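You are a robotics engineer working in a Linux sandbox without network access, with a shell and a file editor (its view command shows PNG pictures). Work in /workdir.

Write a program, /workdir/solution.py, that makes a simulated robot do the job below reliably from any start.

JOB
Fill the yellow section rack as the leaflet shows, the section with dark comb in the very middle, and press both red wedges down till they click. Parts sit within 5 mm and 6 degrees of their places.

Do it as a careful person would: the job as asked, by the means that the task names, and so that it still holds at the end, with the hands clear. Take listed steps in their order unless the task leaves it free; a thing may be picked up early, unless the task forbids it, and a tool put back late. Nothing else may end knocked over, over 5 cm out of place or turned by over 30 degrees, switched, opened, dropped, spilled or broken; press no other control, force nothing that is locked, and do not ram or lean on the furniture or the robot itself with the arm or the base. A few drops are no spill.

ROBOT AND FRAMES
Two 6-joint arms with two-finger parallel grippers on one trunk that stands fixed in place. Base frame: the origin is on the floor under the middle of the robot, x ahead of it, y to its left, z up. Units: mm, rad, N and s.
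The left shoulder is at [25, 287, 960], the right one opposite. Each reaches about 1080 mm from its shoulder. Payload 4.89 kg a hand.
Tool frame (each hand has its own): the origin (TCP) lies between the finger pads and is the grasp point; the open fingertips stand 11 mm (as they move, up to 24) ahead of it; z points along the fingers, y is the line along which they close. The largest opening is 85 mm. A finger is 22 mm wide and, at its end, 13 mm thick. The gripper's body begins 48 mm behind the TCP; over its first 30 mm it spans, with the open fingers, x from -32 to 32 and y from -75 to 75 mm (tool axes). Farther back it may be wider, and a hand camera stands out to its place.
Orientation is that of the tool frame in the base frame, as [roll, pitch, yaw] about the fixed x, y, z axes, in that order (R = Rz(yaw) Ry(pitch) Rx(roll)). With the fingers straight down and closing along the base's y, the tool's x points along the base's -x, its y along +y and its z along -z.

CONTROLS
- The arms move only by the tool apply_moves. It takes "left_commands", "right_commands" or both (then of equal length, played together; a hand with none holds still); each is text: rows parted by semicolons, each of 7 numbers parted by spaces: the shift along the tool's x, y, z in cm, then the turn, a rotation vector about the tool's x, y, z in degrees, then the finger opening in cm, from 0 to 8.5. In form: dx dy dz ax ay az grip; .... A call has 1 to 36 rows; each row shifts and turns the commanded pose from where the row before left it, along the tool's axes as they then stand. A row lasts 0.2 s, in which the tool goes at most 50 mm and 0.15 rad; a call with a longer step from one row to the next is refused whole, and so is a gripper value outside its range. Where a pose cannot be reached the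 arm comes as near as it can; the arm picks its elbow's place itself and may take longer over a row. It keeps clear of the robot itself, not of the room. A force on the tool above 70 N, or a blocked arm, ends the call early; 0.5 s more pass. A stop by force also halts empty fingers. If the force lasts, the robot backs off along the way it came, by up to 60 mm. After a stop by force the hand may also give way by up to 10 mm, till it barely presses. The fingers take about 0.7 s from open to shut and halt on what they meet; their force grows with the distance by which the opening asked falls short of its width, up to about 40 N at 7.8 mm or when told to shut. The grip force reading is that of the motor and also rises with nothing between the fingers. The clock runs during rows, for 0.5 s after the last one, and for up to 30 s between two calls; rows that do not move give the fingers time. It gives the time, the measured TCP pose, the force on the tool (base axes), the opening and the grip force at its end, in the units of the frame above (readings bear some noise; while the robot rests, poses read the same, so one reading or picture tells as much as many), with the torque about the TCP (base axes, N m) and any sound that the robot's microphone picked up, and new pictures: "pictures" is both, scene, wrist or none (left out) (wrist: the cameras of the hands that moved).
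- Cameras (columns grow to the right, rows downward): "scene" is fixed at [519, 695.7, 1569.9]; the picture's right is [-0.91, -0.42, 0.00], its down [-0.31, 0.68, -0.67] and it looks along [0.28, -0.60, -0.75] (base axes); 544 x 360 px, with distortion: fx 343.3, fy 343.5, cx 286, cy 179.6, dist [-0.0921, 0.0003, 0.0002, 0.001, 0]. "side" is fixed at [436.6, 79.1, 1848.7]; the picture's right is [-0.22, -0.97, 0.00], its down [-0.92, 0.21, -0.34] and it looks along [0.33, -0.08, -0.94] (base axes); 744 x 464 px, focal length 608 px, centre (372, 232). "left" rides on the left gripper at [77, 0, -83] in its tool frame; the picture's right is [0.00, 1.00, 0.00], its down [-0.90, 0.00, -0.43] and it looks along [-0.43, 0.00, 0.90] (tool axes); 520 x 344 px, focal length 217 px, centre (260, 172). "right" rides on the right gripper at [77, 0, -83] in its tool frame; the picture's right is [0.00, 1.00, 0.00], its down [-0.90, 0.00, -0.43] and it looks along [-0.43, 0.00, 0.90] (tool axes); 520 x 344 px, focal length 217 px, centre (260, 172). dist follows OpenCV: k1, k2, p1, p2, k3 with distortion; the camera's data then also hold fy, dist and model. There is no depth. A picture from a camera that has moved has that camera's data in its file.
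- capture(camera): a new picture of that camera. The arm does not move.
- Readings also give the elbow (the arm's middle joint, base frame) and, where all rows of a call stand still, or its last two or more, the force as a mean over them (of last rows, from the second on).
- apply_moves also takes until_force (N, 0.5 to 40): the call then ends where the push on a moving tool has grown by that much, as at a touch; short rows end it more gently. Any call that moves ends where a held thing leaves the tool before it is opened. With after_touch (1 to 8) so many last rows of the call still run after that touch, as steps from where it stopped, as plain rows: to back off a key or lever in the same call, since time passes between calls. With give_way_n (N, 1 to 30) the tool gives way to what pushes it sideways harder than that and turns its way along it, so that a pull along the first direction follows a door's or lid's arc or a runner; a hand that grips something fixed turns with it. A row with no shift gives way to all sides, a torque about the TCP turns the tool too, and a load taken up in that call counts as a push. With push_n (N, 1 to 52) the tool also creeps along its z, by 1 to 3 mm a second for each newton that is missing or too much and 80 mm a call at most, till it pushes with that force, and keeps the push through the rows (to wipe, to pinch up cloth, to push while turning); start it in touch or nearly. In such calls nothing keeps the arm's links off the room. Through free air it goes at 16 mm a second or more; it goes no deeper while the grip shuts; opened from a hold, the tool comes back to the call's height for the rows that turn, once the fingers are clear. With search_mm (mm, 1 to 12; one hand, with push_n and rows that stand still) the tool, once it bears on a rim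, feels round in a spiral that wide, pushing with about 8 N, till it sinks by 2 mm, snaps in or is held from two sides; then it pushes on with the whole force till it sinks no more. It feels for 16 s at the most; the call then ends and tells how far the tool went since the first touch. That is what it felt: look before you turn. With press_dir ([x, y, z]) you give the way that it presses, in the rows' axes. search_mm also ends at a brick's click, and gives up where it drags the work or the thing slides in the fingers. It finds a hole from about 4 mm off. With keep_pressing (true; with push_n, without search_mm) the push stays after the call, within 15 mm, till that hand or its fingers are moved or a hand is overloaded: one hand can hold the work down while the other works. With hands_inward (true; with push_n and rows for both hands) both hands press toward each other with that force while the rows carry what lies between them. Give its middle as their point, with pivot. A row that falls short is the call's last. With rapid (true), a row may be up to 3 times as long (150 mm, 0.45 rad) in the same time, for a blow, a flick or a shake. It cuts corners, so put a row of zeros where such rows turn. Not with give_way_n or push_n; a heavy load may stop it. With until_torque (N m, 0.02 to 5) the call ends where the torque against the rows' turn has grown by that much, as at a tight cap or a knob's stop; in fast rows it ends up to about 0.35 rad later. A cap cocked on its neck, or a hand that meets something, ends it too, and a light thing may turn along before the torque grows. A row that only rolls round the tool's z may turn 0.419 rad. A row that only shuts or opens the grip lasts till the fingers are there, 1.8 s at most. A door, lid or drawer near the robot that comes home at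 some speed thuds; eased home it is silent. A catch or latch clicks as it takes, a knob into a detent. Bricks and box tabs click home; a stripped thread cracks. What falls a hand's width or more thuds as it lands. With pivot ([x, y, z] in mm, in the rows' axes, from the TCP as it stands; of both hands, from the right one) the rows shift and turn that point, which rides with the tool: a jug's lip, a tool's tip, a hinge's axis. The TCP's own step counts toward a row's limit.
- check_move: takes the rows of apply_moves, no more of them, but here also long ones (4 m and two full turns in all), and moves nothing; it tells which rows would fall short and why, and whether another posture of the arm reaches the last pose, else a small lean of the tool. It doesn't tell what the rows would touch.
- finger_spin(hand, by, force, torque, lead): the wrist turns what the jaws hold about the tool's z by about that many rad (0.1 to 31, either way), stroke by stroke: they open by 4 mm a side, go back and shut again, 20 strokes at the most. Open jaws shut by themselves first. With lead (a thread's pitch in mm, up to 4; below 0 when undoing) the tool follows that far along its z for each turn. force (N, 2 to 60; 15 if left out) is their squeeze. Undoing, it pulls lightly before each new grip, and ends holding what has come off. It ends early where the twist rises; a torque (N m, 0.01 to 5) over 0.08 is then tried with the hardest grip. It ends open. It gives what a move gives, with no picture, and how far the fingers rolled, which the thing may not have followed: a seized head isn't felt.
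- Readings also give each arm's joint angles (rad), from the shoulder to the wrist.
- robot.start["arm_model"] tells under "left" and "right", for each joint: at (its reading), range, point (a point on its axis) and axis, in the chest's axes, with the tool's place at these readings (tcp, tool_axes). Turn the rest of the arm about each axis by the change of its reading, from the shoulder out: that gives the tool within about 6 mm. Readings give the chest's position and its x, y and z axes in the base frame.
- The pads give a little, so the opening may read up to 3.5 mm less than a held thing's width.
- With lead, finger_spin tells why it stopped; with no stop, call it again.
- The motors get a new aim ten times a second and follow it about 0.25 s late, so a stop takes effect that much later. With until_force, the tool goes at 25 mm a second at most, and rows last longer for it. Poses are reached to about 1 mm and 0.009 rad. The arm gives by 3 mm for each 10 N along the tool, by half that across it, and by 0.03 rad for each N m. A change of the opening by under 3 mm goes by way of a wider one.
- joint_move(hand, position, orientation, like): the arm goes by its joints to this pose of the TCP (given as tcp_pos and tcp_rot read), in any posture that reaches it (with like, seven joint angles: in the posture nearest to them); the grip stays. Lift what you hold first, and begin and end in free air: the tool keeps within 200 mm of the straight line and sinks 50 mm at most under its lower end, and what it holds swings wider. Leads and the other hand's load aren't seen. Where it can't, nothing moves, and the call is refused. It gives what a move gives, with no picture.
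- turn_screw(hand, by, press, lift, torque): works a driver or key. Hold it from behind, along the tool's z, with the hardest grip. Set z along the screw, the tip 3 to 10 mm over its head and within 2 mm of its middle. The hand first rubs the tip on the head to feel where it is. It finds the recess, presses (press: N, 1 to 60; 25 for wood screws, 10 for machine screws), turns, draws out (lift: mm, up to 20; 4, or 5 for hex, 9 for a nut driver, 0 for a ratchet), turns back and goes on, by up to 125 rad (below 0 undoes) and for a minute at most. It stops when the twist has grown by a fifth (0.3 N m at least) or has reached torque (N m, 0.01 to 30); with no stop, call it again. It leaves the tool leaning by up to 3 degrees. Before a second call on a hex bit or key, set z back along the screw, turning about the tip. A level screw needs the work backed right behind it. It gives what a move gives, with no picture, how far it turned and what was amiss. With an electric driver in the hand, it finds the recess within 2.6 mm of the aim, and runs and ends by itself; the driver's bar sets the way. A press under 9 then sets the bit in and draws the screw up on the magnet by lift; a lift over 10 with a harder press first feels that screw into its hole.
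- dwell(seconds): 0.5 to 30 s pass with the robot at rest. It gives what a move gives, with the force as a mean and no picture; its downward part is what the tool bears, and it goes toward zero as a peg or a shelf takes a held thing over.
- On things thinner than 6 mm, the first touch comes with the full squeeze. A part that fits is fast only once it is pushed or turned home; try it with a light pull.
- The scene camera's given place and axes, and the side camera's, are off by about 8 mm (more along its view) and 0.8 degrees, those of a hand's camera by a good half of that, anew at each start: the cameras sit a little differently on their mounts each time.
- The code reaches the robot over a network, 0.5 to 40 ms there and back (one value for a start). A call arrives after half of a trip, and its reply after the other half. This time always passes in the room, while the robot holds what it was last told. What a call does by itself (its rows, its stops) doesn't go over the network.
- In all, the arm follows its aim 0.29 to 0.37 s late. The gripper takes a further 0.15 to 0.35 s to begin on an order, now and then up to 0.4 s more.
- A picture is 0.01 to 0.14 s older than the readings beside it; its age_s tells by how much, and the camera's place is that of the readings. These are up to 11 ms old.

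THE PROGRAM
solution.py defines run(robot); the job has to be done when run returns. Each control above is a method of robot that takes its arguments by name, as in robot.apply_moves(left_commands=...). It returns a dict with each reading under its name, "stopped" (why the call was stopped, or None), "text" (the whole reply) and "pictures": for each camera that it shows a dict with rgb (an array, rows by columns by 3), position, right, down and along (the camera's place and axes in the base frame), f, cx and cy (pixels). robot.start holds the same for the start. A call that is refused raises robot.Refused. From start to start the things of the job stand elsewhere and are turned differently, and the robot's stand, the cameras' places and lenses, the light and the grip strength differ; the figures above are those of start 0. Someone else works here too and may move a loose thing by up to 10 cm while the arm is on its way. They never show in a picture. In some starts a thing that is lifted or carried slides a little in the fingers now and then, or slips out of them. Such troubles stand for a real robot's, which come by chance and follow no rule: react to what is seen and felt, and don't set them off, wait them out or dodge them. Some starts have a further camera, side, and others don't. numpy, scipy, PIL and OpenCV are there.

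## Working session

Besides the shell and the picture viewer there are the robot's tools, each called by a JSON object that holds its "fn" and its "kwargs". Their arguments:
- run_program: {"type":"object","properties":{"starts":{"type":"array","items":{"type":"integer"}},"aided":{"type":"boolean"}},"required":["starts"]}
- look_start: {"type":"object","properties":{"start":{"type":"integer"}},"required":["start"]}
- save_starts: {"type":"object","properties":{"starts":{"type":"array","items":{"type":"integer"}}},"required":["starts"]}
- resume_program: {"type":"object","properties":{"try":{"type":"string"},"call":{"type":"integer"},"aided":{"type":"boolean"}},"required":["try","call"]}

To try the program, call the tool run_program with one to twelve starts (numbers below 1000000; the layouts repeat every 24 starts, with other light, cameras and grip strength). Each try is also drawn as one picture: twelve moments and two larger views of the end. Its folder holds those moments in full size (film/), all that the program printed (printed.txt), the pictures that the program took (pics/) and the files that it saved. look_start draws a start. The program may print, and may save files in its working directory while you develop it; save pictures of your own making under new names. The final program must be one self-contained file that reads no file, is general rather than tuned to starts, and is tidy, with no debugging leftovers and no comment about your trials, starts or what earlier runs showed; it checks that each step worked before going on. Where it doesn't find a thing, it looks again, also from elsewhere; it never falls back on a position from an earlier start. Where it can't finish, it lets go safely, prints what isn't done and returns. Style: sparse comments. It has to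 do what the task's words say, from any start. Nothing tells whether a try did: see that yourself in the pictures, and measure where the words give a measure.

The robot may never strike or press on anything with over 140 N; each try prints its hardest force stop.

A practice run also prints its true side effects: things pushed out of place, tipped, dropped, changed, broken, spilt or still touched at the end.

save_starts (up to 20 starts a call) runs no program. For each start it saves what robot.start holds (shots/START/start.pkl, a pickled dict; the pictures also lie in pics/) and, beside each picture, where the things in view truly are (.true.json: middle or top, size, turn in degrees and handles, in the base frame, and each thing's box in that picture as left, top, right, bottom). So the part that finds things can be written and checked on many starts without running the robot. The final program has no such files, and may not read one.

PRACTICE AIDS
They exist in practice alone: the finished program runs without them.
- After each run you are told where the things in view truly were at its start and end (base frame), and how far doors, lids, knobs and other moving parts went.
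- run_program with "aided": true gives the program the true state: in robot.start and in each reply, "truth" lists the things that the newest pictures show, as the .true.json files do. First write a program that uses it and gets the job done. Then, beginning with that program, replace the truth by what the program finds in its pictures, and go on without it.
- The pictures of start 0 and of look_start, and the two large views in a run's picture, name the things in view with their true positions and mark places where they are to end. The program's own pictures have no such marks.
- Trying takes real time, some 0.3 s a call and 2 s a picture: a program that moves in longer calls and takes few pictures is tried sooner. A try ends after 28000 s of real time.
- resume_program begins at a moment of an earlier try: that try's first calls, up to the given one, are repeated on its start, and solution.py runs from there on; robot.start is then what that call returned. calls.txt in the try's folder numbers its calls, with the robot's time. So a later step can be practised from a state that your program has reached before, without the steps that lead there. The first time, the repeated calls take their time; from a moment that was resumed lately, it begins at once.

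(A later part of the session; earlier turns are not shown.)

{"fn": "run_program", "kwargs": {"starts": [2,3,5,6,8,9,10,11]}}

```text
start 2: the program ran to its end; ended at 840 s after 545 calls; force stops 0; side effects: none; picture: runs/016_start2/film.png
truly, at the start (base frame, mm): section rack middle [708.0, 18.0, 789.0], turned -91.0 degrees; new section middle [665.0, 290.0, 794.0], turned -90.0 degrees; new section middle [747.0, 285.0, 794.0], turned -93.0 degrees; new section middle [842.0, 329.0, 794.0], turned -89.0 degrees; new section middle [954.0, 273.0, 794.0], turned -90.0 degrees; bait section middle [782.0, -415.0, 794.0], turned -77.0 degrees; new section middle [657.0, -241.0, 794.0], turned -94.0 degrees; new section middle [735.0, -230.0, 794.0], turned -85.0 degrees; new section middle [832.0, -255.0, 794.0], turned -78.0 degrees; new section middle [963.0, -273.0, 794.0], turned -88.0 degrees; slotted separator middle [913.0, 30.0, 790.0], turned -94.0 degrees; slotted separator middle [948.0, 28.0, 790.0], turned -94.0 degrees; follower board middle [875.0, 32.0, 791.0], turned -94.0 degrees; wedge middle [638.0, 434.0, 794.0], turned -95.0 degrees; wedge middle [694.0, 429.0, 794.0], turned -95.0 degrees; wedge block middle [666.0, 431.0, 765.0], turned -95.0 degrees
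truly, at the end (base frame, mm): section rack middle [708.0, 19.0, 789.0], turned -91.0 degrees; new section middle [775.0, 127.0, 802.0], turned -91.0 degrees; new section middle [772.0, 19.0, 802.0], turned -91.0 degrees; new section middle [722.0, 127.0, 802.0], turned -91.0 degrees; new section middle [671.0, 129.0, 802.0], turned -91.0 degrees; bait section middle [721.0, 18.0, 802.0], turned -91.0 degrees; new section middle [772.0, -91.0, 802.0], turned -91.0 degrees; new section middle [720.0, -91.0, 802.0], turned -91.0 degrees; new section middle [669.0, 20.0, 802.0], turned -91.0 degrees; new section middle [667.0, -90.0, 802.0], turned -90.0 degrees; slotted separator middle [747.0, 19.0, 793.0], turned -91.0 degrees; slotted separator middle [694.0, 21.0, 793.0], turned -91.0 degrees; follower board middle [638.0, 21.0, 793.0], turned -90.0 degrees; wedge middle [626.0, 105.0, 816.0], turned -91.0 degrees; wedge middle [623.0, -65.0, 816.0], turned -90.0 degrees; wedge block middle [666.0, 431.0, 765.0], turned -95.0 degrees
[0.18, 0.29, 0.24] w=0.2  ]
   [539 l t=829.5 n=4  p=[621.3, -67.0, 887.8] r=[-0.44, -0.46, -0.21] F=[-10.5, 2.3, 50.3] M=[0.12, 0.27, 0.28] w=0.2  ]
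P [-84.4 -87.5  25.6] [-10.99   3.05  49.47] snapsnap
   [540 l t=830.6 n=2 10 p=[621.2, -67.0, 887.7] r=[-0.49, -0.57, -0.27] F=[-8.9, 1.6, 54.4] M=[0.14, 0.25, 0.18] w=0.2  ]
   [541 l t=832.1 n=4  p=[621.3, -67.0, 887.7] r=[-0.49, -0.57, -0.27] F=[-9.6, 1.1, 53.4] M=[0.16, 0.28, 0.17] w=0.2  ]
P [-84.4 -87.5  25.5] [-9.88  1.32 53.24] snapsnap
   [542 l t=834.1 n=7  p=[622.3, -65.3, 930.8] r=[-0.09, 0.0, -0.61] F=[-0.2, -0.4, 0.1] M=[0.01, -0.01, 0.0] w=0.2  ]
   [543 l t=836.2 n=2  p=[622.2, -65.4, 930.8] r=[-0.09, 0.0, -0.61] F=[0.9, -0.7, 0.2] M=[0.02, -0.02, -0.01] w=84.3  ]
   [544 picture 66 left]
confirm 1 <rack [707.0, 19.0, 838.0][0.0, 0.0, -0.87] sup=0.90/197>
placed <wedge [624.1, -65.4, 861.7][0.27, 1.11, -0.73] sup=0.83/100> [-81.6, -85.7, 23.7][0.26, 1.11, 0.14] [2.0, -0.7, -0.8][0.26, 1.11, 0.14]
   [545 l t=839.7 n=13  p=[562.0, 380.3, 1052.7] r=[-0.09, 0.0, -0.09] F=[0.4, -0.1, 0.2] M=[-0.01, 0.02, -0.02] w=84.3  ]
.
.
.
.
.
.
.
.
.
.
.
.
.
.
.
.
.
.
.
.
.
.
.
.
.
.
.
.
.
.
.
.
.
.
.
.
.
.
.
.
.
.
.
.
.
.
.
.
.
.
.
.
.
.
.
.
.
.
.
.
.
.
.
.
.
.
.
.
.
.
.
.
.
.
.
.
.
.
.
.
.
.
.
.
.
.
.
.
.
.
.
.
.
.
.
.
.
.
.
.
.
.
.
.
.
.
.
.
.
.
.
.
.
.
.
.
.
.
.
.
.
.
.
.
.
.
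.
.
.
.
.
.
.
.
.
.
.
.
.
.
.
.
.
.
.
.
.
.
.
.
.
.
.
.
.
.
.
.
.
.
.
.
.
.
.
.
.
.
.
.
.
.
.
.
.
.
.
.
.
.
.
.
.
.
.
.
.
.
.
.
.
.
.
.
.
.
.
.
.
.
.
.
.
.
.
.
.
.
.
.
.
.
.
.
.
.
.
.
.
.
.
.
.
.
.
.
.
.
.
.
.
.
.
.
.
.
.
.
.
.
.
.
.
.
.
.
.
.
.
.
.
.
.
.
.
.
.
.
.
.
.
.
.
.
.
.
.
.
.
.
.
.
.
.
.
.
.
.
.
.
.
.
.
.
.
.
.
.
.
.
.
.
.
.
.
.
.
.
.
.
.
.
.
.
.
.
.
.
.
.
.
.
.
.
.
.
.
.
.
.
.
.
.
.
.
.
.
.
.
.
.
.
.
.
.
.
.
.
.
.
.
.
.
.
.
.
.
.
.
.
.
.
.
.
.
.
.
.
.
.
.
.
.
.
.
.
.
.
.
.
.
.
.
.
.
.
.
.
.
.
.
.
.
.
.
.
.
.
.
.
.
.
.
.
.
.
.
.
.
.
.
.
.
.
.
.
.
.
.
.
.
.
.
.
.
.
.
.
.
.
.
.
.
.
.
.
.
.
.
.
.
.
.
.
.
.
.
.
.
.
.
.
.
.
.
.
.
.
.
.
.
.
.
.
.
.
.
.
.
.
.
.
.
.
.
.
.
.
.
.
.
.
.
.
.
.
.
.
.
.
.
.
.
.
.
.
.
.
.
.
.
.
.
.
.
.
.
.
.
.
.
.
.
.
.
.
.
.
.
.
.
.
.
.
.
.
.
.
.
.
.
.
.
.
.
.
.
.
.
.
.
.
.
.
.
.
.
.
.
.
.
.
.
.
.
.
.
.
.
.
.
.
.
.
.
.
.
.
.
.
.
.
.
.
.
.
.
.
.
.
.
.
.
.
.
.
.
.
.
.
.
.
.
.
.
.
.
.
.
.
.
.
.
.
.
.
.
.
.
.
.
.
.
.
.
.
.
.
.
.
.
.
.
.
.
.
.
.
.
.
.
.
.
.
.
.
.
.
.
.
.
.
.
.
.
.
.
.
.
.
.
.
.
.
.
.
.
.
.
.
.
.
.
.
.
.
.
.
.
.
.
.
.
.
.
.
.
.
.
.
.
.
.
.
.
.
.
.
.
.
.
.
.
.
.
.
.
.
.
.
.
.
.
.
.
.
.
.
.
.

start 3: the program crashed; ended at 219 s after 129 calls; force stops 0; side effects: rack separator1 is still touched; picture: runs/016_start3/film.png
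truly, at the start (base frame, mm): section rack middle [721.0, 8.0, 789.0], turned -89.0 degrees; new section middle [659.0, 282.0, 794.0], turned -96.0 degrees; new section middle [750.0, 278.0, 794.0], turned -88.0 degrees; new section middle [845.0, 329.0, 794.0], turned -94.0 degrees; new section middle [964.0, 288.0, 794.0], turned -125.0 degrees; bait section middle [665.0, -388.0, 794.0], turned -70.0 degrees; new section middle [661.0, -241.0, 794.0], turned -81.0 degrees; new section middle [764.0, -279.0, 794.0], turned -91.0 degrees; new section middle [840.0, -273.0, 794.0], turned -95.0 degrees; new section middle [926.0, -259.0, 794.0], turned -71.0 degrees; slotted separator middle [924.0, 39.0, 790.0], turned -101.0 degrees; slotted separator middle [958.0, 33.0, 790.0], turned -101.0 degrees; follower board middle [887.0, 46.0, 791.0], turned -101.0 degrees; wedge middle [688.0, 466.0, 794.0], turned -118.0 degrees; wedge middle [737.0, 440.0, 794.0], turned -118.0 degrees; wedge block middle [712.0, 453.0, 765.0], turned -118.0 degrees
truly, at the end (base frame, mm): section rack middle [721.0, 8.0, 789.0], turned -89.0 degrees; new section middle [758.0, 116.0, 802.0], turned -83.0 degrees; new section middle [785.0, 9.0, 802.0], turned -87.0 degrees; new section middle [845.0, 329.0, 794.0], turned -94.0 degrees; new section middle [964.0, 288.0, 794.0], turned -125.0 degrees; bait section middle [665.0, -388.0, 794.0], turned -70.0 degrees; new section middle [789.0, -100.0, 802.0], turned -89.0 degrees; new section middle [764.0, -279.0, 794.0], turned -91.0 degrees; new section middle [840.0, -273.0, 794.0], turned -95.0 degrees; new section middle [926.0, -259.0, 794.0], turned -71.0 degrees; slotted separator middle [757.0, 12.0, 916.0], turned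 -89.0 degrees; slotted separator middle [958.0, 33.0, 790.0], turned -101.0 degrees; follower board middle [887.0, 46.0, 791.0], turned -101.0 degrees; wedge middle [688.0, 466.0, 794.0], turned -118.0 degrees; wedge middle [737.0, 440.0, 794.0], turned -118.0 degrees; board rest middle [922.0, 40.0, 753.0], turned -101.0 degrees
ed by as much as was asked; the commanded  ]
   [111 r t=200.7 n=4  p=[755.3, -35.5, 971.6] r=[15.14, 15.29, -88.32] F=[1.0, 0.0, -0.1] M=[0.0, -0.02, -0.03] w=2.5  ]
   [112 r t=201.8 n=2  p=[756.9, -38.4, 969.4] r=[15.8, 16.73, -87.65] F=[0.1, -0.3, 0.0] M=[-0.02, 0.01, -0.04] w=2.5  ]
   [113 picture 29 right]
   [114 l t=203.0 n=2  p=[599.2, 161.2, 998.8] r=[-7.69, -44.34, -17.95] F=[0.2, -0.2, 0.0] M=[-0.02, 0.02, -0.01] w=85.1  ]
   [115 picture 30 left]
confirm 2 <rack [721.8, 8.6, 838.0][0.0, 0.0, 1.04] sup=0.95/621>
hold [(0.95)] [0.1, -0.2, 1.2][1.22, -0.05, 0.02]
   [116 r t=204.4 n=2  p=[757.0, -38.2, 965.3] r=[13.68, 14.47, -87.94] F=[-0.4, 0.2, -1.5] M=[0.0, -0.02, -0.01] w=2.5  ]
   [117 r t=205.3 n=1  p=[757.7, -37.6, 965.2] r=[13.68, 14.47, -87.94] F=[-0.7, 0.0, -1.0] M=[-0.05, -0.01, 0.02] w=2.5  ]
   [118 r t=206.8 n=4  p=[757.7, -37.6, 965.2] r=[13.68, 14.47, -87.94] F=[-0.1, 0.5, 0.0] M=[-0.03, -0.01, -0.02] w=2.5  ]
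   [119 r t=208.6 n=7 3 p=[758.3, -37.6, 955.6] r=[14.25, 14.88, -87.9] F=[-0.1, -0.1, 0.4] M=[-0.06, 0.0, -0.02] w=2.5 stopped in row 7 (right hand): the force on the tool changed by as much as was asked; the commanded  ]
   [120 r t=209.9 n=3  p=[758.5, -38.1, 969.5] r=[13.47, 14.68, -88.01] F=[-0.3, 0.5, 0.0] M=[-0.01, -0.05, 0.0] w=2.5  ]
   [121 r t=211.0 n=2  p=[757.8, -38.4, 967.7] r=[15.28, 15.85, -88.06] F=[0.2, -0.3, -0.2] M=[-0.03, 0.01, 0.02] w=2.5  ]
   [122 picture 31 right]
   [123 l t=212.2 n=2  p=[599.0, 160.6, 998.0] r=[-7.69, -44.34, -17.95] F=[0.5, -0.6, -0.7] M=[0.01, 0.01, -0.03] w=85.1  ]
   [124 picture 32 left]
confirm 2 <rack [721.7, 8.7, 838.0][0.0, 0.0, 1.03] sup=0.97/606>
hold [(0.91)] [0.1, -0.6, 1.0][1.84, -0.04, 0.02]
   [125 r t=213.7 n=2  p=[757.4, -36.1, 966.5] r=[12.19, 12.85, -88.57] F=[0.1, -0.1, -0.5] M=[-0.02, -0.01, -0.01] w=2.5  ]
   [126 r t=214.6 n=1  p=[756.9, -35.1, 966.3] r=[12.45, 13.4, -88.44] F=[-0.3, -0.4, -0.8] M=[-0.05, 0.02, 0.02] w=2.5  ]
   [127 r t=216.1 n=4  p=[756.9, -35.1, 966.3] r=[12.45, 13.4, -88.44] F=[0.4, 0.0, -0.3] M=[-0.05, 0.01, -0.01] w=2.5  ]
   [128 r t=217.9 n=7 3 p=[756.0, -35.1, 955.3] r=[12.65, 13.36, -88.35] F=[-0.2, 0.1, 0.6] M=[0.08, 0.03, 0.02] w=2.5 stopped in row 6 (right hand): the force on the tool changed by as much as was asked; the commanded  ]
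   [129 r t=219.3 n=4  p=[756.3, -35.4, 971.2] r=[12.67, 13.35, -88.46] F=[0.1, -0.6, -0.6] M=[-0.02, -0.03, -0.03] w=2.5  ]
TROUBLE the separator does not go into its place
trouble while holding

start 5: the program ran to its end; ended at 807 s after 524 calls; force stops 0; side effects: none; picture: runs/016_start5/film.png
truly, at the start (base frame, mm): section rack middle [713.0, 36.0, 789.0], turned -88.0 degrees; new section middle [658.0, 317.0, 794.0], turned -85.0 degrees; new section middle [740.0, 297.0, 794.0], turned -92.0 degrees; new section middle [838.0, 289.0, 794.0], turned -87.0 degrees; new section middle [920.0, 278.0, 794.0], turned -91.0 degrees; bait section middle [829.0, -419.0, 794.0], turned -102.0 degrees; new section middle [639.0, -263.0, 794.0], turned -94.0 degrees; new section middle [753.0, -242.0, 794.0], turned -80.0 degrees; new section middle [838.0, -258.0, 794.0], turned -89.0 degrees; new section middle [925.0, -259.0, 794.0], turned -97.0 degrees; slotted separator middle [918.0, 17.0, 790.0], turned -101.0 degrees; slotted separator middle [952.0, 11.0, 790.0], turned -101.0 degrees; follower board middle [881.0, 25.0, 791.0], turned -101.0 degrees; wedge middle [749.0, 413.0, 794.0], turned -65.0 degrees; wedge middle [800.0, 437.0, 794.0], turned -65.0 degrees
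truly, at the end (base frame, mm): section rack middle [713.0, 36.0, 789.0], turned -88.0 degrees; new section middle [775.0, 147.0, 802.0], turned -88.0 degrees; new section middle [778.0, 39.0, 802.0], turned -88.0 degrees; new section middle [722.0, 145.0, 802.0], turned -88.0 degrees; new section middle [670.0, 144.0, 802.0], turned -88.0 degrees; bait section middle [727.0, 35.0, 802.0], turned -88.0 degrees; new section middle [782.0, -71.0, 802.0], turned -88.0 degrees; new section middle [730.0, -73.0, 802.0], turned -88.0 degrees; new section middle [673.0, 35.0, 802.0], turned -88.0 degrees; new section middle [677.0, -74.0, 802.0], turned -88.0 degrees; slotted separator middle [752.0, 36.0, 793.0], turned -88.0 degrees; slotted separator middle [700.0, 36.0, 793.0], turned -88.0 degrees; follower board middle [642.0, 32.0, 793.0], turned -88.0 degrees; wedge middle [627.0, 118.0, 816.0], turned -88.0 degrees; wedge middle [632.0, -52.0, 816.0], turned -88.0 degrees; wedge block middle [774.0, 425.0, 765.0], turned -65.0 degrees
3, 4.6, 47.5] M=[0.09, 0.29, 0.06] w=0.0  ]
   [518 l t=797.4 n=4  p=[631.7, -52.4, 887.7] r=[-0.02, -0.92, 2.21] F=[-7.9, 4.3, 47.5] M=[0.11, 0.31, 0.09] w=0.0  ]
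P [-83.2 -85.9  25.5] [-8.22  4.47 47.6 ] snapsnap
   [519 l t=798.5 n=2 10 p=[631.7, -52.4, 887.6] r=[-0.01, -1.03, 2.21] F=[-8.6, 5.4, 51.6] M=[0.1, 0.34, 0.1] w=0.0  ]
   [520 l t=799.9 n=4  p=[631.7, -52.5, 887.7] r=[-0.01, -1.03, 2.21] F=[-9.4, 4.8, 51.9] M=[0.08, 0.29, 0.1] w=0.0  ]
P [-83.2 -86.   25.5] [-8.64  4.99 51.68] snapsnap
   [521 l t=802.0 n=7  p=[631.7, -51.3, 931.0] r=[0.33, -0.57, 2.1] F=[-0.7, 0.1, 0.6] M=[0.0, -0.01, -0.01] w=0.0  ]
   [522 l t=804.0 n=2  p=[631.7, -51.3, 930.9] r=[0.33, -0.51, 2.1] F=[0.8, -0.2, -0.1] M=[0.01, 0.0, 0.0] w=85.2  ]
   [523 picture 64 left]
confirm 1 <rack [712.9, 36.2, 838.0][0.0, 0.0, 1.84] sup=0.92/201>
placed <wedge [632.7, -51.8, 863.2][-0.53, 3.18, 1.76] sup=0.97/105> [-82.9, -85.4, 25.2][-0.48, 3.19, -0.08] [0.7, -0.4, 0.7][-0.48, 3.19, -0.08]
   [524 l t=807.5 n=13  p=[559.5, 378.7, 1052.3] r=[-0.09, -0.4, -0.09] F=[0.5, -0.5, 0.3] M=[0.0, 0.01, 0.0] w=85.2  ]
.
.
.
.
.
.
.
.
.
.
.
.
.
.
.
.
.
.
.
.
.
.
.
.
.
.
.
.
.
.
.
.
.
.
.
.
.
.
.
.
.
.
.
.
.
.
.
.
.
.
.
.
.
.
.
.
.
.
.
.
.
.
.
.
.
.
.
.
.
.
.
.
.
.
.
.
.
.
.
.
.
.
.
.
.
.
.
.
.
.
.
.
.
.
.
.
.
.
.
.
.
.
.
.
.
.
.
.
.
.
.
.
.
.
.
.
.
.
.
.
.
.
.
.
.
.
.
.
.
.
.
.
.
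.
.
.
.
.
.
.
.
.
.
.
.
.
.
.
.
.
.
.
.
.
.
.
.
.
.
.
.
.
.
.
.
.
.
.
.
.
.
.
.
.
.
.
.
.
.
.
.
.
.
.
.
.
.
.
.
.
.
.
.
.
.
.
.
.
.
.
.
.
.
.
.
.
.
.
.
.
.
.
.
.
.
.
.
.
.
.
.
.
.
.
.
.
.
.
.
.
.
.
.
.
.
.
.
.
.
.
.
.
.
.
.
.
.
.
.
.
.
.
.
.
.
.
.
.
.
.
.
.
.
.
.
.
.
.
.
.
.
.
.
.
.
.
.
.
.
.
.
.
.
.
.
.
.
.
.
.
.
.
.
.
.
.
.
.
.
.
.
.
.
.
.
.
.
.
.
.
.
.
.
.
.
.
.
.
.
.
.
.
.
.
.
.
.
.
.
.
.
.
.
.
.
.
.
.
.
.
.
.
.
.
.
.
.
.
.
.
.
.
.
.
.
.
.
.
.
.
.
.
.
.
.
.
.
.
.
.
.
.
.
.
.
.
.
.
.
.
.
.
.
.
.
.
.
.
.
.
.
.
.
.
.
.
.
.
.
.
.
.
.
.
.
.
.
.
.
.
.
.
.
.
.
.
.
.
.
.
.
.
.
.
.
.
.
.
.
.
.
.
.
.
.
.
.
.
.
.
.
.
.
.
.
.
.
.
.
.
.
.
.
.
.
.
.
.
.
.
.
.
.
.
.
.
.
.
.
.
.
.
.
.
.
.
.
.
.
.
.
.
.
.
.
.
.
.
.
.
.
.
.
.
.
.
.
.
.
.
.
.
.
.
.
.
.
.
.
.
.
.
.
.
.
.
.
.
.
.
.
.
.
.
.
.
.
.
.
.
.
.
.
.
.
.
.
.
.
.
.
.
.
.
.
.
.
.
.
.
.
.
.
.
.
.
.
.
.
.
.
.
.
.
.
.
.
.
.
.
.
.
.
.
.
.
.
.
.
.
.
.
.
.
.
.
.
.
.
.
.
.
.
.
.
.
.
.
.
.
.
.
.
.
.
.
.
.
.
.
.
.
.
.
.
.
.
.
.
.
.
.
.
.
.
.
.
.
.
.
.
.
.
.
.
.
.
.
.
.
.
.
.
.
.
.
.
.
.
.
.
.
.
.
.
.
.
.
.
.
.
.
.
.
.
.
.
.
.
.
.
.
.
.
.
.
.
.
.
.
.
.
.
.
.
.
.
.
.
.
.
.
.
.
.
.
.
.
.
.

start 6: the program crashed; ended at 315 s after 202 calls; force stops 0; side effects: rack bait is still touched; picture: runs/016_start6/film.png
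truly, at the start (base frame, mm): section rack middle [732.0, 8.0, 789.0], turned -94.0 degrees; new section middle [664.0, 278.0, 794.0], turned -86.0 degrees; new section middle [740.0, 270.0, 794.0], turned -101.0 degrees; new section middle [833.0, 312.0, 794.0], turned -96.0 degrees; new section middle [945.0, 261.0, 794.0], turned -115.0 degrees; bait section middle [716.0, -421.0, 794.0], turned -106.0 degrees; new section middle [646.0, -291.0, 794.0], turned -90.0 degrees; new section middle [732.0, -279.0, 794.0], turned -88.0 degrees; new section middle [839.0, -257.0, 794.0], turned -90.0 degrees; new section middle [940.0, -262.0, 794.0], turned -88.0 degrees; slotted separator middle [929.0, -6.0, 790.0], turned -87.0 degrees; slotted separator middle [964.0, -4.0, 790.0], turned -87.0 degrees; follower board middle [892.0, -8.0, 791.0], turned -87.0 degrees; wedge middle [705.0, 438.0, 794.0], turned -82.0 degrees; wedge middle [761.0, 446.0, 794.0], turned -82.0 degrees; wedge block middle [733.0, 442.0, 765.0], turned -82.0 degrees
truly, at the end (base frame, mm): section rack middle [732.0, 8.0, 789.0], turned -94.0 degrees; new section middle [806.0, 112.0, 802.0], turned -94.0 degrees; new section middle [797.0, 4.0, 802.0], turned -94.0 degrees; new section middle [833.0, 312.0, 794.0], turned -96.0 degrees; new section middle [945.0, 261.0, 794.0], turned -115.0 degrees; bait section middle [742.0, 8.0, 922.0], turned -94.0 degrees; new section middle [790.0, -106.0, 802.0], turned -94.0 degrees; new section middle [738.0, -92.0, 802.0], turned -94.0 degrees; new section middle [839.0, -257.0, 794.0], turned -90.0 degrees; new section middle [940.0, -262.0, 794.0], turned -88.0 degrees; slotted separator middle [771.0, 3.0, 793.0], turned -94.0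 degrees; slotted separator middle [963.0, -4.0, 790.0], turned -87.0 degrees; follower board middle [891.0, -8.0, 791.0], turned -87.0 degrees; wedge middle [705.0, 438.0, 794.0], turned -82.0 degrees; wedge middle [761.0, 446.0, 794.0], turned -82.0 degrees; board rest middle [927.0, -6.0, 753.0], turned -87.0 degrees
.93/230>
hold [(0.97)] [0.2, 0.3, 0.3][-0.76, 0.07, 0.01]
   [186 r t=296.5 n=6  p=[741.9, 5.1, 991.9] r=[0.66, 0.27, 85.63] F=[-0.2, -0.6, -0.3] M=[0.05, 0.01, -0.02] w=42.8  ]
   [187 r t=297.5 n=2  p=[743.3, 8.9, 982.7] r=[0.59, -0.49, 85.58] F=[0.2, -0.2, 0.1] M=[0.01, 0.0, 0.02] w=42.8  ]
   [188 r t=298.3 n=1  p=[742.0, 7.9, 982.8] r=[0.59, -0.49, 85.58] F=[-0.7, 1.3, -1.4] M=[0.01, -0.01, 0.02] w=42.8  ]
   [189 r t=299.6 n=26 3 p=[742.6, 7.7, 976.5] r=[0.59, -0.49, 85.58] F=[0.8, -0.3, -1.4] M=[-0.01, -0.02, 0.02] w=42.8 stopped in row 4 (right hand): the force on the tool changed by as much as was asked; the commanded  ]
   [190 r t=300.8 n=3  p=[742.4, 7.8, 988.8] r=[0.59, -0.49, 85.58] F=[0.0, 0.1, -0.6] M=[0.0, 0.02, 0.0] w=42.8  ]
   [191 r t=302.4 n=5  p=[735.4, -85.4, 991.4] r=[0.57, 0.18, 85.63] F=[-0.9, 0.0, -1.0] M=[0.04, 0.01, 0.01] w=42.8  ]
   [192 picture 35 right]
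confirm 1 <rack [732.1, 7.4, 838.0][0.0, 0.0, -4.1] sup=0.94/232>
hold [(0.98)] [-0.2, 0.1, -0.0][-0.27, 0.16, -0.07]
   [193 r t=304.5 n=6  p=[742.3, 4.2, 991.0] r=[0.55, -0.44, 86.09] F=[0.1, 0.3, 0.1] M=[0.0, 0.0, -0.04] w=42.8  ]
   [194 r t=305.5 n=2  p=[743.4, 8.1, 982.5] r=[0.64, -0.35, 85.58] F=[0.4, 0.1, 0.2] M=[-0.03, -0.04, 0.04] w=42.8  ]
   [195 r t=306.8 n=26 3 p=[743.3, 9.4, 976.1] r=[0.55, -0.26, 85.58] F=[-0.2, -0.4, 0.5] M=[0.02, 0.0, 0.02] w=42.8 stopped in row 4 (right hand): the force on the tool changed by as much as was asked; the commanded  ]
   [196 r t=308.0 n=3  p=[743.6, 8.4, 989.6] r=[0.64, -0.35, 85.58] F=[-0.1, 0.4, -0.4] M=[-0.01, 0.0, 0.0] w=42.8  ]
   [197 r t=309.6 n=5  p=[734.9, -86.0, 990.4] r=[0.59, -0.48, 86.09] F=[-0.6, 0.6, -0.6] M=[0.02, 0.01, -0.01] w=42.8  ]
   [198 picture 36 right]
confirm 1 <rack [732.0, 7.5, 838.0][0.0, 0.0, -4.08] sup=0.94/232>
hold [(0.96)] [0.1, 0.0, -0.1][-0.18, 0.01, -0.0]
   [199 r t=311.7 n=6  p=[743.2, 5.5, 991.2] r=[1.09, -0.19, 85.69] F=[0.5, -0.1, 0.0] M=[-0.01, 0.01, -0.01] w=42.8  ]
   [200 r t=312.7 n=2  p=[743.2, 8.7, 982.6] r=[0.67, -0.58, 85.69] F=[0.5, 0.3, 0.4] M=[0.02, 0.02, 0.01] w=42.8  ]
   [201 r t=314.0 n=26 3 p=[743.4, 8.9, 976.2] r=[0.67, -0.58, 85.69] F=[-0.6, 0.2, 0.1] M=[-0.01, 0.05, -0.01] w=42.8 stopped in row 4 (right hand): the force on the tool changed by as much as was asked; the commanded  ]
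   [202 r t=315.3 n=3  p=[742.5, 8.2, 988.6] r=[0.67, -0.58, 85.69] F=[0.6, 0.9, -0.3] M=[0.01, 0.03, 0.02] w=42.8  ]
TROUBLE a section does not go into its place
trouble while holding

start 8: the program ran to its end; ended at 942 s after 570 calls; force stops 0; side effects: none; picture: runs/016_start8/film.png
truly, at the start (base frame, mm): section rack middle [722.0, 18.0, 789.0], turned -87.0 degrees; new section middle [650.0, 327.0, 794.0], turned -94.0 degrees; new section middle [739.0, 322.0, 794.0], turned -106.0 degrees; new section middle [835.0, 308.0, 794.0], turned -101.0 degrees; new section middle [922.0, 338.0, 794.0], turned -86.0 degrees; bait section middle [804.0, -381.0, 794.0], turned -113.0 degrees; new section middle [675.0, -270.0, 794.0], turned -84.0 degrees; new section middle [745.0, -250.0, 794.0], turned -89.0 degrees; new section middle [811.0, -241.0, 794.0], turned -88.0 degrees; new section middle [928.0, -209.0, 794.0], turned -114.0 degrees; slotted separator middle [940.0, 41.0, 790.0], turned -77.0 degrees; slotted separator middle [974.0, 49.0, 790.0], turned -77.0 degrees; follower board middle [903.0, 33.0, 791.0], turned -77.0 degrees; wedge middle [703.0, 449.0, 794.0], turned -88.0 degrees; wedge middle [759.0, 451.0, 794.0], turned -88.0 degrees
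truly, at the end (base frame, mm): section rack middle [722.0, 18.0, 789.0], turned -87.0 degrees; new section middle [782.0, 130.0, 802.0], turned -87.0 degrees; new section middle [787.0, 22.0, 802.0], turned -87.0 degrees; new section middle [728.0, 128.0, 802.0], turned -87.0 degrees; new section middle [677.0, 125.0, 802.0], turned -87.0 degrees; bait section middle [735.0, 18.0, 802.0], turned -87.0 degrees; new section middle [793.0, -87.0, 802.0], turned -87.0 degrees; new section middle [739.0, -90.0, 802.0], turned -87.0 degrees; new section middle [681.0, 17.0, 802.0], turned -87.0 degrees; new section middle [688.0, -92.0, 802.0], turned -87.0 degrees; slotted separator middle [761.0, 20.0, 793.0], turned -87.0 degrees; slotted separator middle [708.0, 20.0, 793.0], turned -87.0 degrees; follower board middle [651.0, 13.0, 793.0], turned -87.0 degrees; wedge middle [634.0, 99.0, 816.0], turned -87.0 degrees; wedge middle [643.0, -71.0, 816.0], turned -87.0 degrees; wedge block middle [731.0, 450.0, 765.0], turned -88.0 degrees
, 50.2] M=[0.13, 0.22, 0.17] w=0.0  ]
   [564 l t=931.5 n=4  p=[641.2, -72.6, 887.7] r=[-0.3, -0.81, 2.67] F=[-8.8, 2.3, 49.4] M=[0.11, 0.23, 0.14] w=0.0  ]
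P [-84.5 -86.9  25.5] [-8.63  2.18 49.7 ] snapsnap
   [565 l t=932.7 n=2 10 p=[641.2, -72.7, 887.7] r=[-0.3, -0.87, 2.67] F=[-9.8, 2.6, 54.5] M=[0.1, 0.21, 0.21] w=0.0  ]
   [566 l t=934.2 n=4  p=[641.2, -72.8, 887.7] r=[-0.3, -0.87, 2.67] F=[-9.2, 2.4, 53.8] M=[0.1, 0.23, 0.18] w=0.0  ]
P [-84.5 -87.1  25.5] [-9.14  2.27 53.57] snapsnap
   [567 l t=936.4 n=7  p=[642.7, -71.9, 928.9] r=[0.21, -0.17, 2.38] F=[0.3, 0.2, 0.7] M=[-0.01, 0.02, -0.01] w=0.0  ]
   [568 l t=938.3 n=2  p=[642.6, -71.8, 928.8] r=[0.21, -0.17, 2.38] F=[0.2, -0.8, -0.3] M=[-0.01, -0.02, 0.02] w=85.1  ]
   [569 picture 77 left]
confirm 1 <rack [721.5, 18.3, 838.0][0.0, 0.0, 2.95] sup=0.93/190>
placed <wedge [643.8, -71.1, 862.0][-0.5, 0.85, 1.76] sup=0.87/103> [-82.3, -85.3, 24.0][-0.48, 0.87, -1.19] [1.3, -0.3, -0.5][-0.48, 0.87, -1.19]
   [570 l t=941.9 n=13  p=[557.1, 381.9, 1049.8] r=[-0.09, -0.0, 0.03] F=[-0.3, 0.2, 0.3] M=[0.03, -0.03, 0.01] w=85.1  ]
.
.
.
.
.
.
.
.
.
.
.
.
.
.
.
.
.
.
.
.
.
.
.
.
.
.
.
.
.
.
.
.
.
.
.
.
.
.
.
.
.
.
.
.
.
.
.
.
.
.
.
.
.
.
.
.
.
.
.
.
.
.
.
.
.
.
.
.
.
.
.
.
.
.
.
.
.
.
.
.
.
.
.
.
.
.
.
.
.
.
.
.
.
.
.
.
.
.
.
.
.
.
.
.
.
.
.
.
.
.
.
.
.
.
.
.
.
.
.
.
.
.
.
.
.
.
.
.
.
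.
.
.
.
.
.
.
.
.
.
.
.
.
.
.
.
.
.
.
.
.
.
.
.
.
.
.
.
.
.
.
.
.
.
.
.
.
.
.
.
.
.
.
.
.
.
.
.
.
.
.
.
.
.
.
.
.
.
.
.
.
.
.
.
.
.
.
.
.
.
.
.
.
.
.
.
.
.
.
.
.
.
.
.
.
.
.
.
.
.
.
.
.
.
.
.
.
.
.
.
.
.
.
.
.
.
.
.
.
.
.
.
.
.
.
.
.
.
.
.
.
.
.
.
.
.
.
.
.
.
.
.
.
.
.
.
.
.
.
.
.
.
.
.
.
.
.
.
.
.
.
.
.
.
.
.
.
.
.
.
.
.
.
.
.
.
.
.
.
.
.
.
.
.
.
.
.
.
.
.
.
.
.
.
.
.
.
.
.
.
.
.
.
.
.
.
.
.
.
.
.
.
.
.
.
.
.
.
.
.
.
.
.
.
.
.
.
.
.
.
.
.
.
.
.
.
.
.
.
.
.
.
.
.
.
.
.
.
.
.
.
.
.
.
.
.
.
.
.
.
.
.
.
.
.
.
.
.
.
.
.
.
.
.
.
.
.
.
.
.
.
.
.
.
.
.
.
.
.
.
.
.
.
.
.
.
.
.
.
.
.
.
.
.
.
.
.
.
.
.
.
.
.
.
.
.
.
.
.
.
.
.
.
.
.
.
.
.
.
.
.
.
.
.
.
.
.
.
.
.
.
.
.
.
.
.
.
.
.
.
.
.
.
.
.
.
.
.
.
.
.
.
.
.
.
.
.
.
.
.
.
.
.
.
.
.
.
.
.
.
.
.
.
.
.
.
.
.
.
.
.
.
.
.
.
.
.
.
.
.
.
.
.
.
.
.
.
.
.
.
.
.
.
.
.
.
.
.
.
.
.
.
.
.
.
.
.
.
.
.
.
.
.
.
.
.
.
.
.
.
.
.
.
.
.
.
.
.
.
.
.
.
.
.
.
.
.
.
.
.
.
.
.
.
.
.
.
.
.
.
.
.
.
.
.
.
.
.
.
.
.
.
.
.
.
.
.
.
.
.
.
.
.
.
.
.
.
.
.
.
.
.
.
.
.
.
.
.
.
.
.
.
.
.
.
.
.
.
.
.
.
.
.
.
.
.
.
.
.
.
.
.
.
.
.
.
.
.
.
.
.
.
.
.
.
.
.
.
.
.
.
.
.
.
.
.
.
.
.
.
.
.
.
.
.
.
.
.
.
.
.
.
.
.
.
.
.
.
.
.
.

start 9: the program ran to its end; ended at 868 s after 525 calls; force stops 0; side effects: none; picture: runs/016_start9/film.png
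truly, at the start (base frame, mm): section rack middle [729.0, 6.0, 789.0], turned -89.0 degrees; new section middle [642.0, 304.0, 794.0], turned -97.0 degrees; new section middle [736.0, 271.0, 794.0], turned -116.0 degrees; new section middle [839.0, 293.0, 794.0], turned -96.0 degrees; new section middle [955.0, 296.0, 794.0], turned -63.0 degrees; bait section middle [780.0, -435.0, 794.0], turned -53.0 degrees; new section middle [659.0, -297.0, 794.0], turned -82.0 degrees; new section middle [740.0, -256.0, 794.0], turned -92.0 degrees; new section middle [811.0, -256.0, 794.0], turned -88.0 degrees; new section middle [903.0, -290.0, 794.0], turned -103.0 degrees; slotted separator middle [948.0, 16.0, 790.0], turned -93.0 degrees; slotted separator middle [983.0, 14.0, 790.0], turned -93.0 degrees; follower board middle [910.0, 18.0, 791.0], turned -93.0 degrees; wedge middle [801.0, 441.0, 794.0], turned -118.0 degrees; wedge middle [850.0, 414.0, 794.0], turned -118.0 degrees; wedge block middle [826.0, 427.0, 765.0], turned -118.0 degrees
truly, at the end (base frame, mm): section rack middle [728.0, 6.0, 789.0], turned -89.0 degrees; new section middle [793.0, 116.0, 802.0], turned -89.0 degrees; new section middle [794.0, 7.0, 802.0], turned -89.0 degrees; new section middle [740.0, 115.0, 802.0], turned -89.0 degrees; new section middle [688.0, 114.0, 802.0], turned -89.0 degrees; bait section middle [740.0, 6.0, 802.0], turned -89.0 degrees; new section middle [795.0, -102.0, 802.0], turned -90.0 degrees; new section middle [743.0, -103.0, 802.0], turned -89.0 degrees; new section middle [690.0, 5.0, 802.0], turned -89.0 degrees; new section middle [691.0, -103.0, 802.0], turned -89.0 degrees; slotted separator middle [767.0, 7.0, 793.0], turned -89.0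 degrees; slotted separator middle [715.0, 6.0, 793.0], turned -89.0 degrees; follower board middle [658.0, 5.0, 793.0], turned -90.0 degrees; wedge middle [644.0, 90.0, 816.0], turned -89.0 degrees; wedge middle [646.0, -80.0, 816.0], turned -89.0 degrees; wedge block middle [826.0, 427.0, 765.0], turned -118.0 degrees
 48.7] M=[0.2, 0.22, 0.02] w=0.0  ]
   [519 l t=858.0 n=4  p=[644.8, -79.6, 887.8] r=[-0.15, -0.29, 0.38] F=[-9.9, 7.2, 49.6] M=[0.22, 0.22, 0.0] w=0.0  ]
P [-84.1 -84.8  25.6] [-9.63  7.05 48.8 ] snapsnap
   [520 l t=859.0 n=2 10 p=[644.8, -79.6, 887.8] r=[-0.15, -0.29, 0.38] F=[-10.7, 7.2, 49.6] M=[0.21, 0.19, 0.08] w=0.0  ]
   [521 l t=860.5 n=4  p=[644.8, -79.7, 887.8] r=[-0.15, -0.29, 0.49] F=[-10.1, 7.0, 50.8] M=[0.2, 0.18, 0.09] w=0.0  ]
P [-84.1 -84.9  25.6] [-9.88  6.99 50.58] snapsnap
   [522 l t=862.6 n=7  p=[646.0, -79.8, 930.8] r=[-0.09, 0.23, 0.32] F=[-0.6, 0.5, 0.2] M=[-0.02, -0.04, 0.0] w=0.0  ]
   [523 l t=864.7 n=2  p=[646.0, -79.8, 931.2] r=[-0.09, 0.23, 0.32] F=[0.0, 0.1, 0.2] M=[-0.02, -0.03, -0.04] w=85.0  ]
   [524 picture 76 left]
confirm 1 <rack [728.3, 5.5, 838.0][0.0, 0.0, 0.54] sup=0.91/201>
placed <wedge [646.6, -80.5, 862.7][-0.14, 1.45, 0.53] sup=0.85/107> [-82.6, -85.2, 24.7][-0.13, 1.46, -0.02] [1.0, -0.2, 0.2][-0.13, 1.46, -0.02]
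   [525 l t=868.4 n=14  p=[557.0, 379.9, 1050.9] r=[0.21, 0.0, 0.32] F=[0.2, 0.2, -0.2] M=[-0.03, -0.01, 0.03] w=85.0  ]
.
.
.
.
.
.
.
.
.
.
.
.
.
.
.
.
.
.
.
.
.
.
.
.
.
.
.
.
.
.
.
.
.
.
.
.
.
.
.
.
.
.
.
.
.
.
.
.
.
.
.
.
.
.
.
.
.
.
.
.
.
.
.
.
.
.
.
.
.
.
.
.
.
.
.
.
.
.
.
.
.
.
.
.
.
.
.
.
.
.
.
.
.
.
.
.
.
.
.
.
.
.
.
.
.
.
.
.
.
.
.
.
.
.
.
.
.
.
.
.
.
.
.
.
.
.
.
.
.
.
.
.
.
.
.
.
.
.
.
.
.
.
.
.
.
.
.
.
.
.
.
.
.
.
.
.
.
.
.
.
.
.
.
.
.
.
.
.
.
.
.
.
.
.
.
.
.
.
.
.
.
.
.
.
.
.
.
.
.
.
.
.
.
.
.
.
.
.
.
.
.
.
.
.
.
.
.
.
.
.
.
.
.
.
.
.
.
.
.
.
.
.
.
.
.
.
.
.
.
.
.
.
.
.
.
.
.
.
.
.
.
.
.
.
.
.
.
.
.
.
.
.
.
.
.
.
.
.
.
.
.
.
.
.
.
.
.
.
.
.
.
.
.
.
.
.
.
.
.
.
.
.
.
.
.
.
.
.
.
.
.
.
.
.
.
.
.
.
.
.
.
.
.
.
.
.
.
.
.
.
.
.
.
.
.
.
.
.
.
.
.
.
.
.
.
.
.
.
.
.
.
.
.
.
.
.
.
.
.
.
.
.
.
.
.
.
.
.
.
.
.
.
.
.
.
.
.
.
.
.
.
.
.
.
.
.
.
.
.
.
.
.
.
.
.
.
.
.
.
.
.
.
.
.
.
.
.
.
.
.
.
.
.
.
.
.
.
.
.
.
.
.
.
.
.
.
.
.
.
.
.
.
.
.
.
.
.
.
.
.
.
.
.
.
.
.
.
.
.
.
.
.
.
.
.
.
.
.
.
.
.
.
.
.
.
.
.
.
.
.
.
.
.
.
.
.
.
.
.
.
.
.
.
.
.
.
.
.
.
.
.
.
.
.
.
.
.
.
.
.
.
.
.
.
.
.
.
.
.
.
.
.
.
.
.
.
.
.
.
.
.
.
.
.
.
.
.
.
.
.
.
.
.
.
.
.
.
.
.
.
.
.
.
.
.
.
.
.
.
.
.
.
.
.
.
.
.
.
.
.
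.
.
.
.
.
.
.
.
.
.
.
.
.
.
.
.
.
.
.
.
.
.
.
.
.
.
.
.
.
.
.
.
.
.
.
.
.
.
.
.
.
.
.
.
.
.
.
.
.
.
.
.
.
.
.
.
.
.
.
.
.
.
.
.
.
.
.
.
.
.
.
.
.
.
.
.
.
.
.
.
.
.
.
.
.
.
.
.
.
.
.
.
.
.
.
.
.
.
.
.
.
.
.
.
.
.
.
.
.
.
.
.
.
.
.
.
.
.
.
.
.
.
.
.
.
.
.
.
.
.
.
.
.
.
.
.
.
.
.
.
.
.
.
.
.
.
.
.
.
.
.
.
.
.
.
.
.
.
.
.

start 10: the program crashed; ended at 506 s after 302 calls; force stops 0; side effects: rack section9 is still touched; picture: runs/016_start10/film.png
truly, at the start (base frame, mm): section rack middle [726.0, 34.0, 789.0], turned -91.0 degrees; new section middle [644.0, 299.0, 794.0], turned -86.0 degrees; new section middle [737.0, 297.0, 794.0], turned -103.0 degrees; new section middle [842.0, 334.0, 794.0], turned -85.0 degrees; new section middle [962.0, 292.0, 794.0], turned -108.0 degrees; bait section middle [760.0, -426.0, 794.0], turned -122.0 degrees; new section middle [652.0, -255.0, 794.0], turned -80.0 degrees; new section middle [754.0, -265.0, 794.0], turned -96.0 degrees; new section middle [841.0, -266.0, 794.0], turned -94.0 degrees; new section middle [931.0, -272.0, 794.0], turned -84.0 degrees; slotted separator middle [918.0, 21.0, 790.0], turned -101.0 degrees; slotted separator middle [953.0, 14.0, 790.0], turned -101.0 degrees; follower board middle [882.0, 28.0, 791.0], turned -101.0 degrees; wedge middle [714.0, 475.0, 794.0], turned -102.0 degrees; wedge middle [768.0, 462.0, 794.0], turned -102.0 degrees; wedge block middle [741.0, 468.0, 765.0], turned -102.0 degrees
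truly, at the end (base frame, mm): section rack middle [726.0, 34.0, 789.0], turned -91.0 degrees; new section middle [793.0, 142.0, 802.0], turned -91.0 degrees; new section middle [792.0, 34.0, 802.0], turned -91.0 degrees; new section middle [742.0, 142.0, 802.0], turned -91.0 degrees; new section middle [688.0, 143.0, 802.0], turned -90.0 degrees; bait section middle [740.0, 33.0, 802.0], turned -91.0 degrees; new section middle [790.0, -76.0, 802.0], turned -91.0 degrees; new section middle [737.0, -76.0, 802.0], turned -91.0 degrees; new section middle [687.0, 34.0, 802.0], turned -91.0 degrees; new section middle [681.0, -223.0, 944.0], turned -91.0 degrees; slotted separator middle [765.0, 34.0, 793.0], turned -91.0 degrees; slotted separator middle [713.0, 33.0, 793.0], turned -91.0 degrees; follower board middle [878.0, 29.0, 791.0], turned -101.0 degrees; wedge middle [714.0, 475.0, 794.0], turned -102.0 degrees; wedge middle [768.0, 462.0, 794.0], turned -102.0 degrees; wedge block middle [741.0, 468.0, 765.0], turned -102.0 degrees
6.7 n=3  p=[688.5, 33.8, 880.1] r=[1.16, 0.87, 89.3] F=[-0.6, -0.6, -0.3] M=[-0.03, 0.0, 0.01] w=43.2  ]
   [286 r t=478.2 n=2  p=[688.5, 33.8, 880.2] r=[1.06, 0.78, 89.3] F=[0.3, -0.6, -0.5] M=[0.01, -0.01, 0.02] w=52.7  ]
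   [287 r t=479.7 n=4  p=[687.8, 34.4, 935.2] r=[1.06, 0.78, 89.3] F=[-0.2, -0.6, -0.2] M=[0.02, 0.02, -0.01] w=52.7  ]
   [288 picture 53 right]
confirm 1 <rack [726.3, 33.9, 838.0][0.0, 0.0, -0.83] sup=0.93/211>
placed <section [686.9, 34.6, 856.3][0.04, 0.3, -0.88] sup=0.96/111> [-39.5, 0.1, 18.3][0.04, 0.3, -0.05] [-0.1, 0.1, 0.3][0.04, 0.3, -0.05]
grasp right <section [930.4, -270.7, 848.0][0.0, 0.0, 6.32] sup=0.88/585> 28.3 [ 0.  0. 12.] 0.0
   [289 r t=482.8 n=11  p=[931.1, -270.4, 915.4] r=[-0.21, 0.15, 96.23] F=[1.0, -0.2, -0.6] M=[0.01, -0.01, 0.0] w=52.4  ]
   [290 picture 54 right]
confirm 1 <section [930.7, -271.6, 848.0][0.0, 0.0, 6.2] sup=0.99/130>
   [291 r t=484.6 n=5  p=[930.7, -272.1, 877.8] r=[-0.01, -0.3, 96.18] F=[0.6, 0.1, 0.5] M=[0.01, 0.01, 0.01] w=52.4  ]
   [292 r t=486.5 n=6 5 p=[930.1, -273.0, 859.5] r=[-0.01, -0.3, 96.18] F=[-0.3, -0.5, 0.7] M=[0.02, 0.02, -0.01] w=52.4  ]
   [293 r t=487.4 n=1  p=[930.9, -271.0, 859.5] r=[-0.01, -0.3, 96.18] F=[-0.3, -0.4, -0.2] M=[-0.03, 0.01, 0.0] w=52.4  ]
   [294 r t=489.6 n=2  p=[930.9, -271.0, 859.6] r=[-0.01, -0.3, 96.18] F=[-0.4, 0.4, -0.2] M=[0.02, 0.01, 0.0] w=42.9  ]
   [295 r t=491.4 n=6  p=[931.0, -270.0, 883.5] r=[-0.01, -0.3, 96.18] F=[1.2, -0.6, 0.0] M=[0.01, 0.01, 0.01] w=42.9  ]
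   [296 r t=493.9 n=9  p=[925.3, -273.6, 989.8] r=[-1.35, -1.7, 96.16] F=[-0.2, -0.1, 0.1] M=[0.01, 0.01, -0.03] w=42.9  ]
   [297 r t=497.0 n=12  p=[683.4, -71.3, 989.6] r=[0.15, -0.48, 89.18] F=[-0.6, 0.3, -0.1] M=[0.03, 0.01, 0.01] w=42.9  ]
   [298 picture 55 right]
confirm 1 <rack [726.4, 33.7, 838.0][0.0, 0.0, -0.79] sup=0.62/213>
candidates rack [0.32, 0.27, 0.19, 0.16, 0.15]
   [299 r t=500.9 n=5  p=[681.8, -222.0, 1009.4] r=[0.15, -0.48, 89.18] F=[-0.3, 0.5, 0.2] M=[0.02, -0.02, 0.04] w=42.9  ]
   [300 l t=503.2 n=8  p=[689.2, 144.6, 1029.4] r=[-0.32, 0.17, 0.32] F=[-0.1, 0.5, -0.4] M=[0.02, 0.0, -0.01] w=51.4  ]
   [301 picture 56 left]
confirm 1 <rack [726.8, 33.7, 838.0][0.0, 0.0, -0.89] sup=0.92/370>
   [302 l t=505.7 n=8  p=[559.7, 380.0, 1049.5] r=[-0.03, -0.17, -0.15] F=[0.2, 0.0, 0.1] M=[0.04, 0.02, -0.02] w=51.4  ]
hold [0.0, 0.0, 0.0, (0.25), 0.0, 0.0, (0.25)] [-0.2, 4.5, -1.5][16.75, 0.71, 0.04]
TROUBLE the held section cannot be made out
trouble while holding

start 11: the program crashed; ended at 345 s after 199 calls; force stops 0; side effects: rack section3 is still touched; picture: runs/016_start11/film.png
truly, at the start (base frame, mm): section rack middle [710.0, 3.0, 789.0], turned -89.0 degrees; new section middle [662.0, 288.0, 794.0], turned -89.0 degrees; new section middle [749.0, 277.0, 794.0], turned -81.0 degrees; new section middle [846.0, 309.0, 794.0], turned -87.0 degrees; new section middle [948.0, 317.0, 794.0], turned -87.0 degrees; bait section middle [745.0, -415.0, 794.0], turned -63.0 degrees; new section middle [629.0, -246.0, 794.0], turned -88.0 degrees; new section middle [728.0, -260.0, 794.0], turned -87.0 degrees; new section middle [815.0, -265.0, 794.0], turned -78.0 degrees; new section middle [905.0, -311.0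, 794.0], turned -106.0 degrees; slotted separator middle [940.0, 20.0, 790.0], turned -100.0 degrees; slotted separator middle [975.0, 14.0, 790.0], turned -100.0 degrees; follower board middle [903.0, 27.0, 791.0], turned -100.0 degrees; wedge middle [702.0, 456.0, 794.0], turned -118.0 degrees; wedge middle [751.0, 430.0, 794.0], turned -118.0 degrees; wedge block middle [727.0, 443.0, 765.0], turned -118.0 degrees
truly, at the end (base frame, mm): section rack middle [719.0, 2.0, 789.0], turned -89.0 degrees; new section middle [782.0, 113.0, 802.0], turned -89.0 degrees; new section middle [785.0, 5.0, 802.0], turned -89.0 degrees; new section middle [726.0, 117.0, 925.0], turned -90.0 degrees; new section middle [948.0, 317.0, 794.0], turned -87.0 degrees; bait section middle [673.0, 9.0, 806.0], turned -95.0 degrees; new section middle [787.0, -106.0, 802.0], turned -89.0 degrees; new section middle [672.0, -105.0, 806.0], turned -86.0 degrees; new section middle [815.0, -265.0, 794.0], turned -78.0 degrees; new section middle [905.0, -311.0, 794.0], turned -106.0 degrees; slotted separator middle [722.0, 16.0, 821.0], turned -87.0 degrees; slotted separator middle [973.0, 14.0, 790.0], turned -100.0 degrees; follower board middle [902.0, 27.0, 791.0], turned -100.0 degrees; wedge middle [702.0, 456.0, 794.0], turned -118.0 degrees; wedge middle [751.0, 430.0, 794.0], turned -118.0 degrees; board rest middle [937.0, 20.0, 753.0], turned -100.0 degrees
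[0.0, 0.0, 1.03] sup=0.99/223>
placed <section* [730.8, 5.0, 857.5][1.29, -1.58, -3.61] sup=0.47/120> [11.5, 1.8, 19.5][1.28, -1.59, -4.63] [-1.6, 2.8, 1.5][1.28, -1.59, -4.63]
grasp left <section [846.0, 309.0, 848.0][0.0, 0.0, 3.15] sup=0.96/483> 116.8 [-0.  0. 12.] 0.0
   [183 r t=323.2 n=14  p=[558.9, -381.2, 1051.9] r=[-0.03, 0.11, -0.03] F=[-0.4, 0.4, -0.3] M=[0.03, -0.01, 0.0] w=52.0  ]
   [184 l t=326.7 n=14  p=[846.2, 308.5, 915.6] r=[0.05, 0.39, -86.78] F=[-0.5, 1.3, -0.7] M=[0.0, -0.02, 0.0] w=53.3  ]
   [185 picture 36 left]
confirm 1 <section [845.9, 309.0, 848.0][0.0, 0.0, 3.06] sup=0.98/121>
   [186 l t=328.5 n=5  p=[845.8, 308.9, 877.9] r=[-0.05, -0.56, -86.72] F=[0.4, 0.6, -0.6] M=[-0.02, 0.02, 0.01] w=52.5  ]
   [187 l t=329.4 n=1  p=[846.0, 308.7, 878.1] r=[0.15, 0.12, -87.18] F=[0.6, 0.1, 0.4] M=[-0.01, -0.02, 0.04] w=53.3  ]
   [188 l t=331.5 n=7 5 p=[846.2, 310.0, 859.4] r=[0.06, 0.21, -87.18] F=[0.6, 0.2, 0.1] M=[-0.01, 0.02, 0.0] w=52.8  ]
   [189 l t=333.6 n=2  p=[846.2, 310.0, 859.5] r=[0.06, 0.21, -87.18] F=[-0.1, 0.8, 0.4] M=[-0.03, -0.02, 0.03] w=42.7  ]
   [190 l t=335.5 n=6  p=[845.7, 309.0, 883.9] r=[0.06, 0.21, -87.18] F=[0.8, -0.5, 0.7] M=[0.02, 0.0, 0.01] w=42.7  ]
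   [191 l t=337.6 n=7  p=[846.4, 308.7, 988.7] r=[0.06, 0.21, -87.18] F=[0.4, -0.8, -0.8] M=[-0.04, 0.0, -0.01] w=42.7  ]
   [192 l t=340.1 n=9  p=[728.3, 115.9, 989.5] r=[0.48, 0.16, -89.42] F=[2.4, 0.3, 1.3] M=[0.11, -0.27, -0.13] w=42.7  ]
   [193 picture 37 left]
confirm 1 <rack [719.4, 3.2, 838.0][0.0, 0.0, 1.18] sup=0.77/225>
hold [(0.61), (0.62), (0.38), (0.95)] [-0.3, -0.1, -4.8][6.48, -3.07, -0.26]
   [194 l t=341.7 n=3  p=[726.7, 114.3, 993.1] r=[-7.97, -2.33, -88.46] F=[-0.5, 0.2, 0.5] M=[0.18, 0.04, 0.0] w=43.4  ]
   [195 picture 38 left]
confirm 1 <rack [720.0, 3.0, 838.0][0.0, 0.0, 1.24] sup=0.82/237>
hold [(0.92)] [0.7, -0.2, 1.6][7.1, -1.21, -0.22]
   [196 l t=343.2 n=3  p=[728.4, 117.1, 993.0] r=[-13.76, -7.76, -87.92] F=[0.3, 1.9, -0.1] M=[0.13, 0.03, -0.02] w=43.4  ]
   [197 picture 39 left]
confirm 1 <rack [719.6, 3.0, 838.0][0.0, 0.0, 1.2] sup=0.82/258>
hold [(0.87)] [-0.2, 0.4, 0.4][6.46, 0.23, -0.43]
   [198 l t=344.6 n=2  p=[727.3, 117.4, 990.8] r=[-18.49, -12.53, -87.6] F=[-0.4, 1.3, 0.4] M=[0.15, 0.0, -0.01] w=43.4  ]
   [199 picture 40 left]
confirm 1 <rack [719.5, 2.7, 838.0][0.0, 0.0, 1.16] sup=0.82/274>
hold [(0.91)] [-0.2, -0.6, 0.8][6.59, 0.09, -0.7]
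TROUBLE the section does not keep its place over the rack
trouble while holding
```

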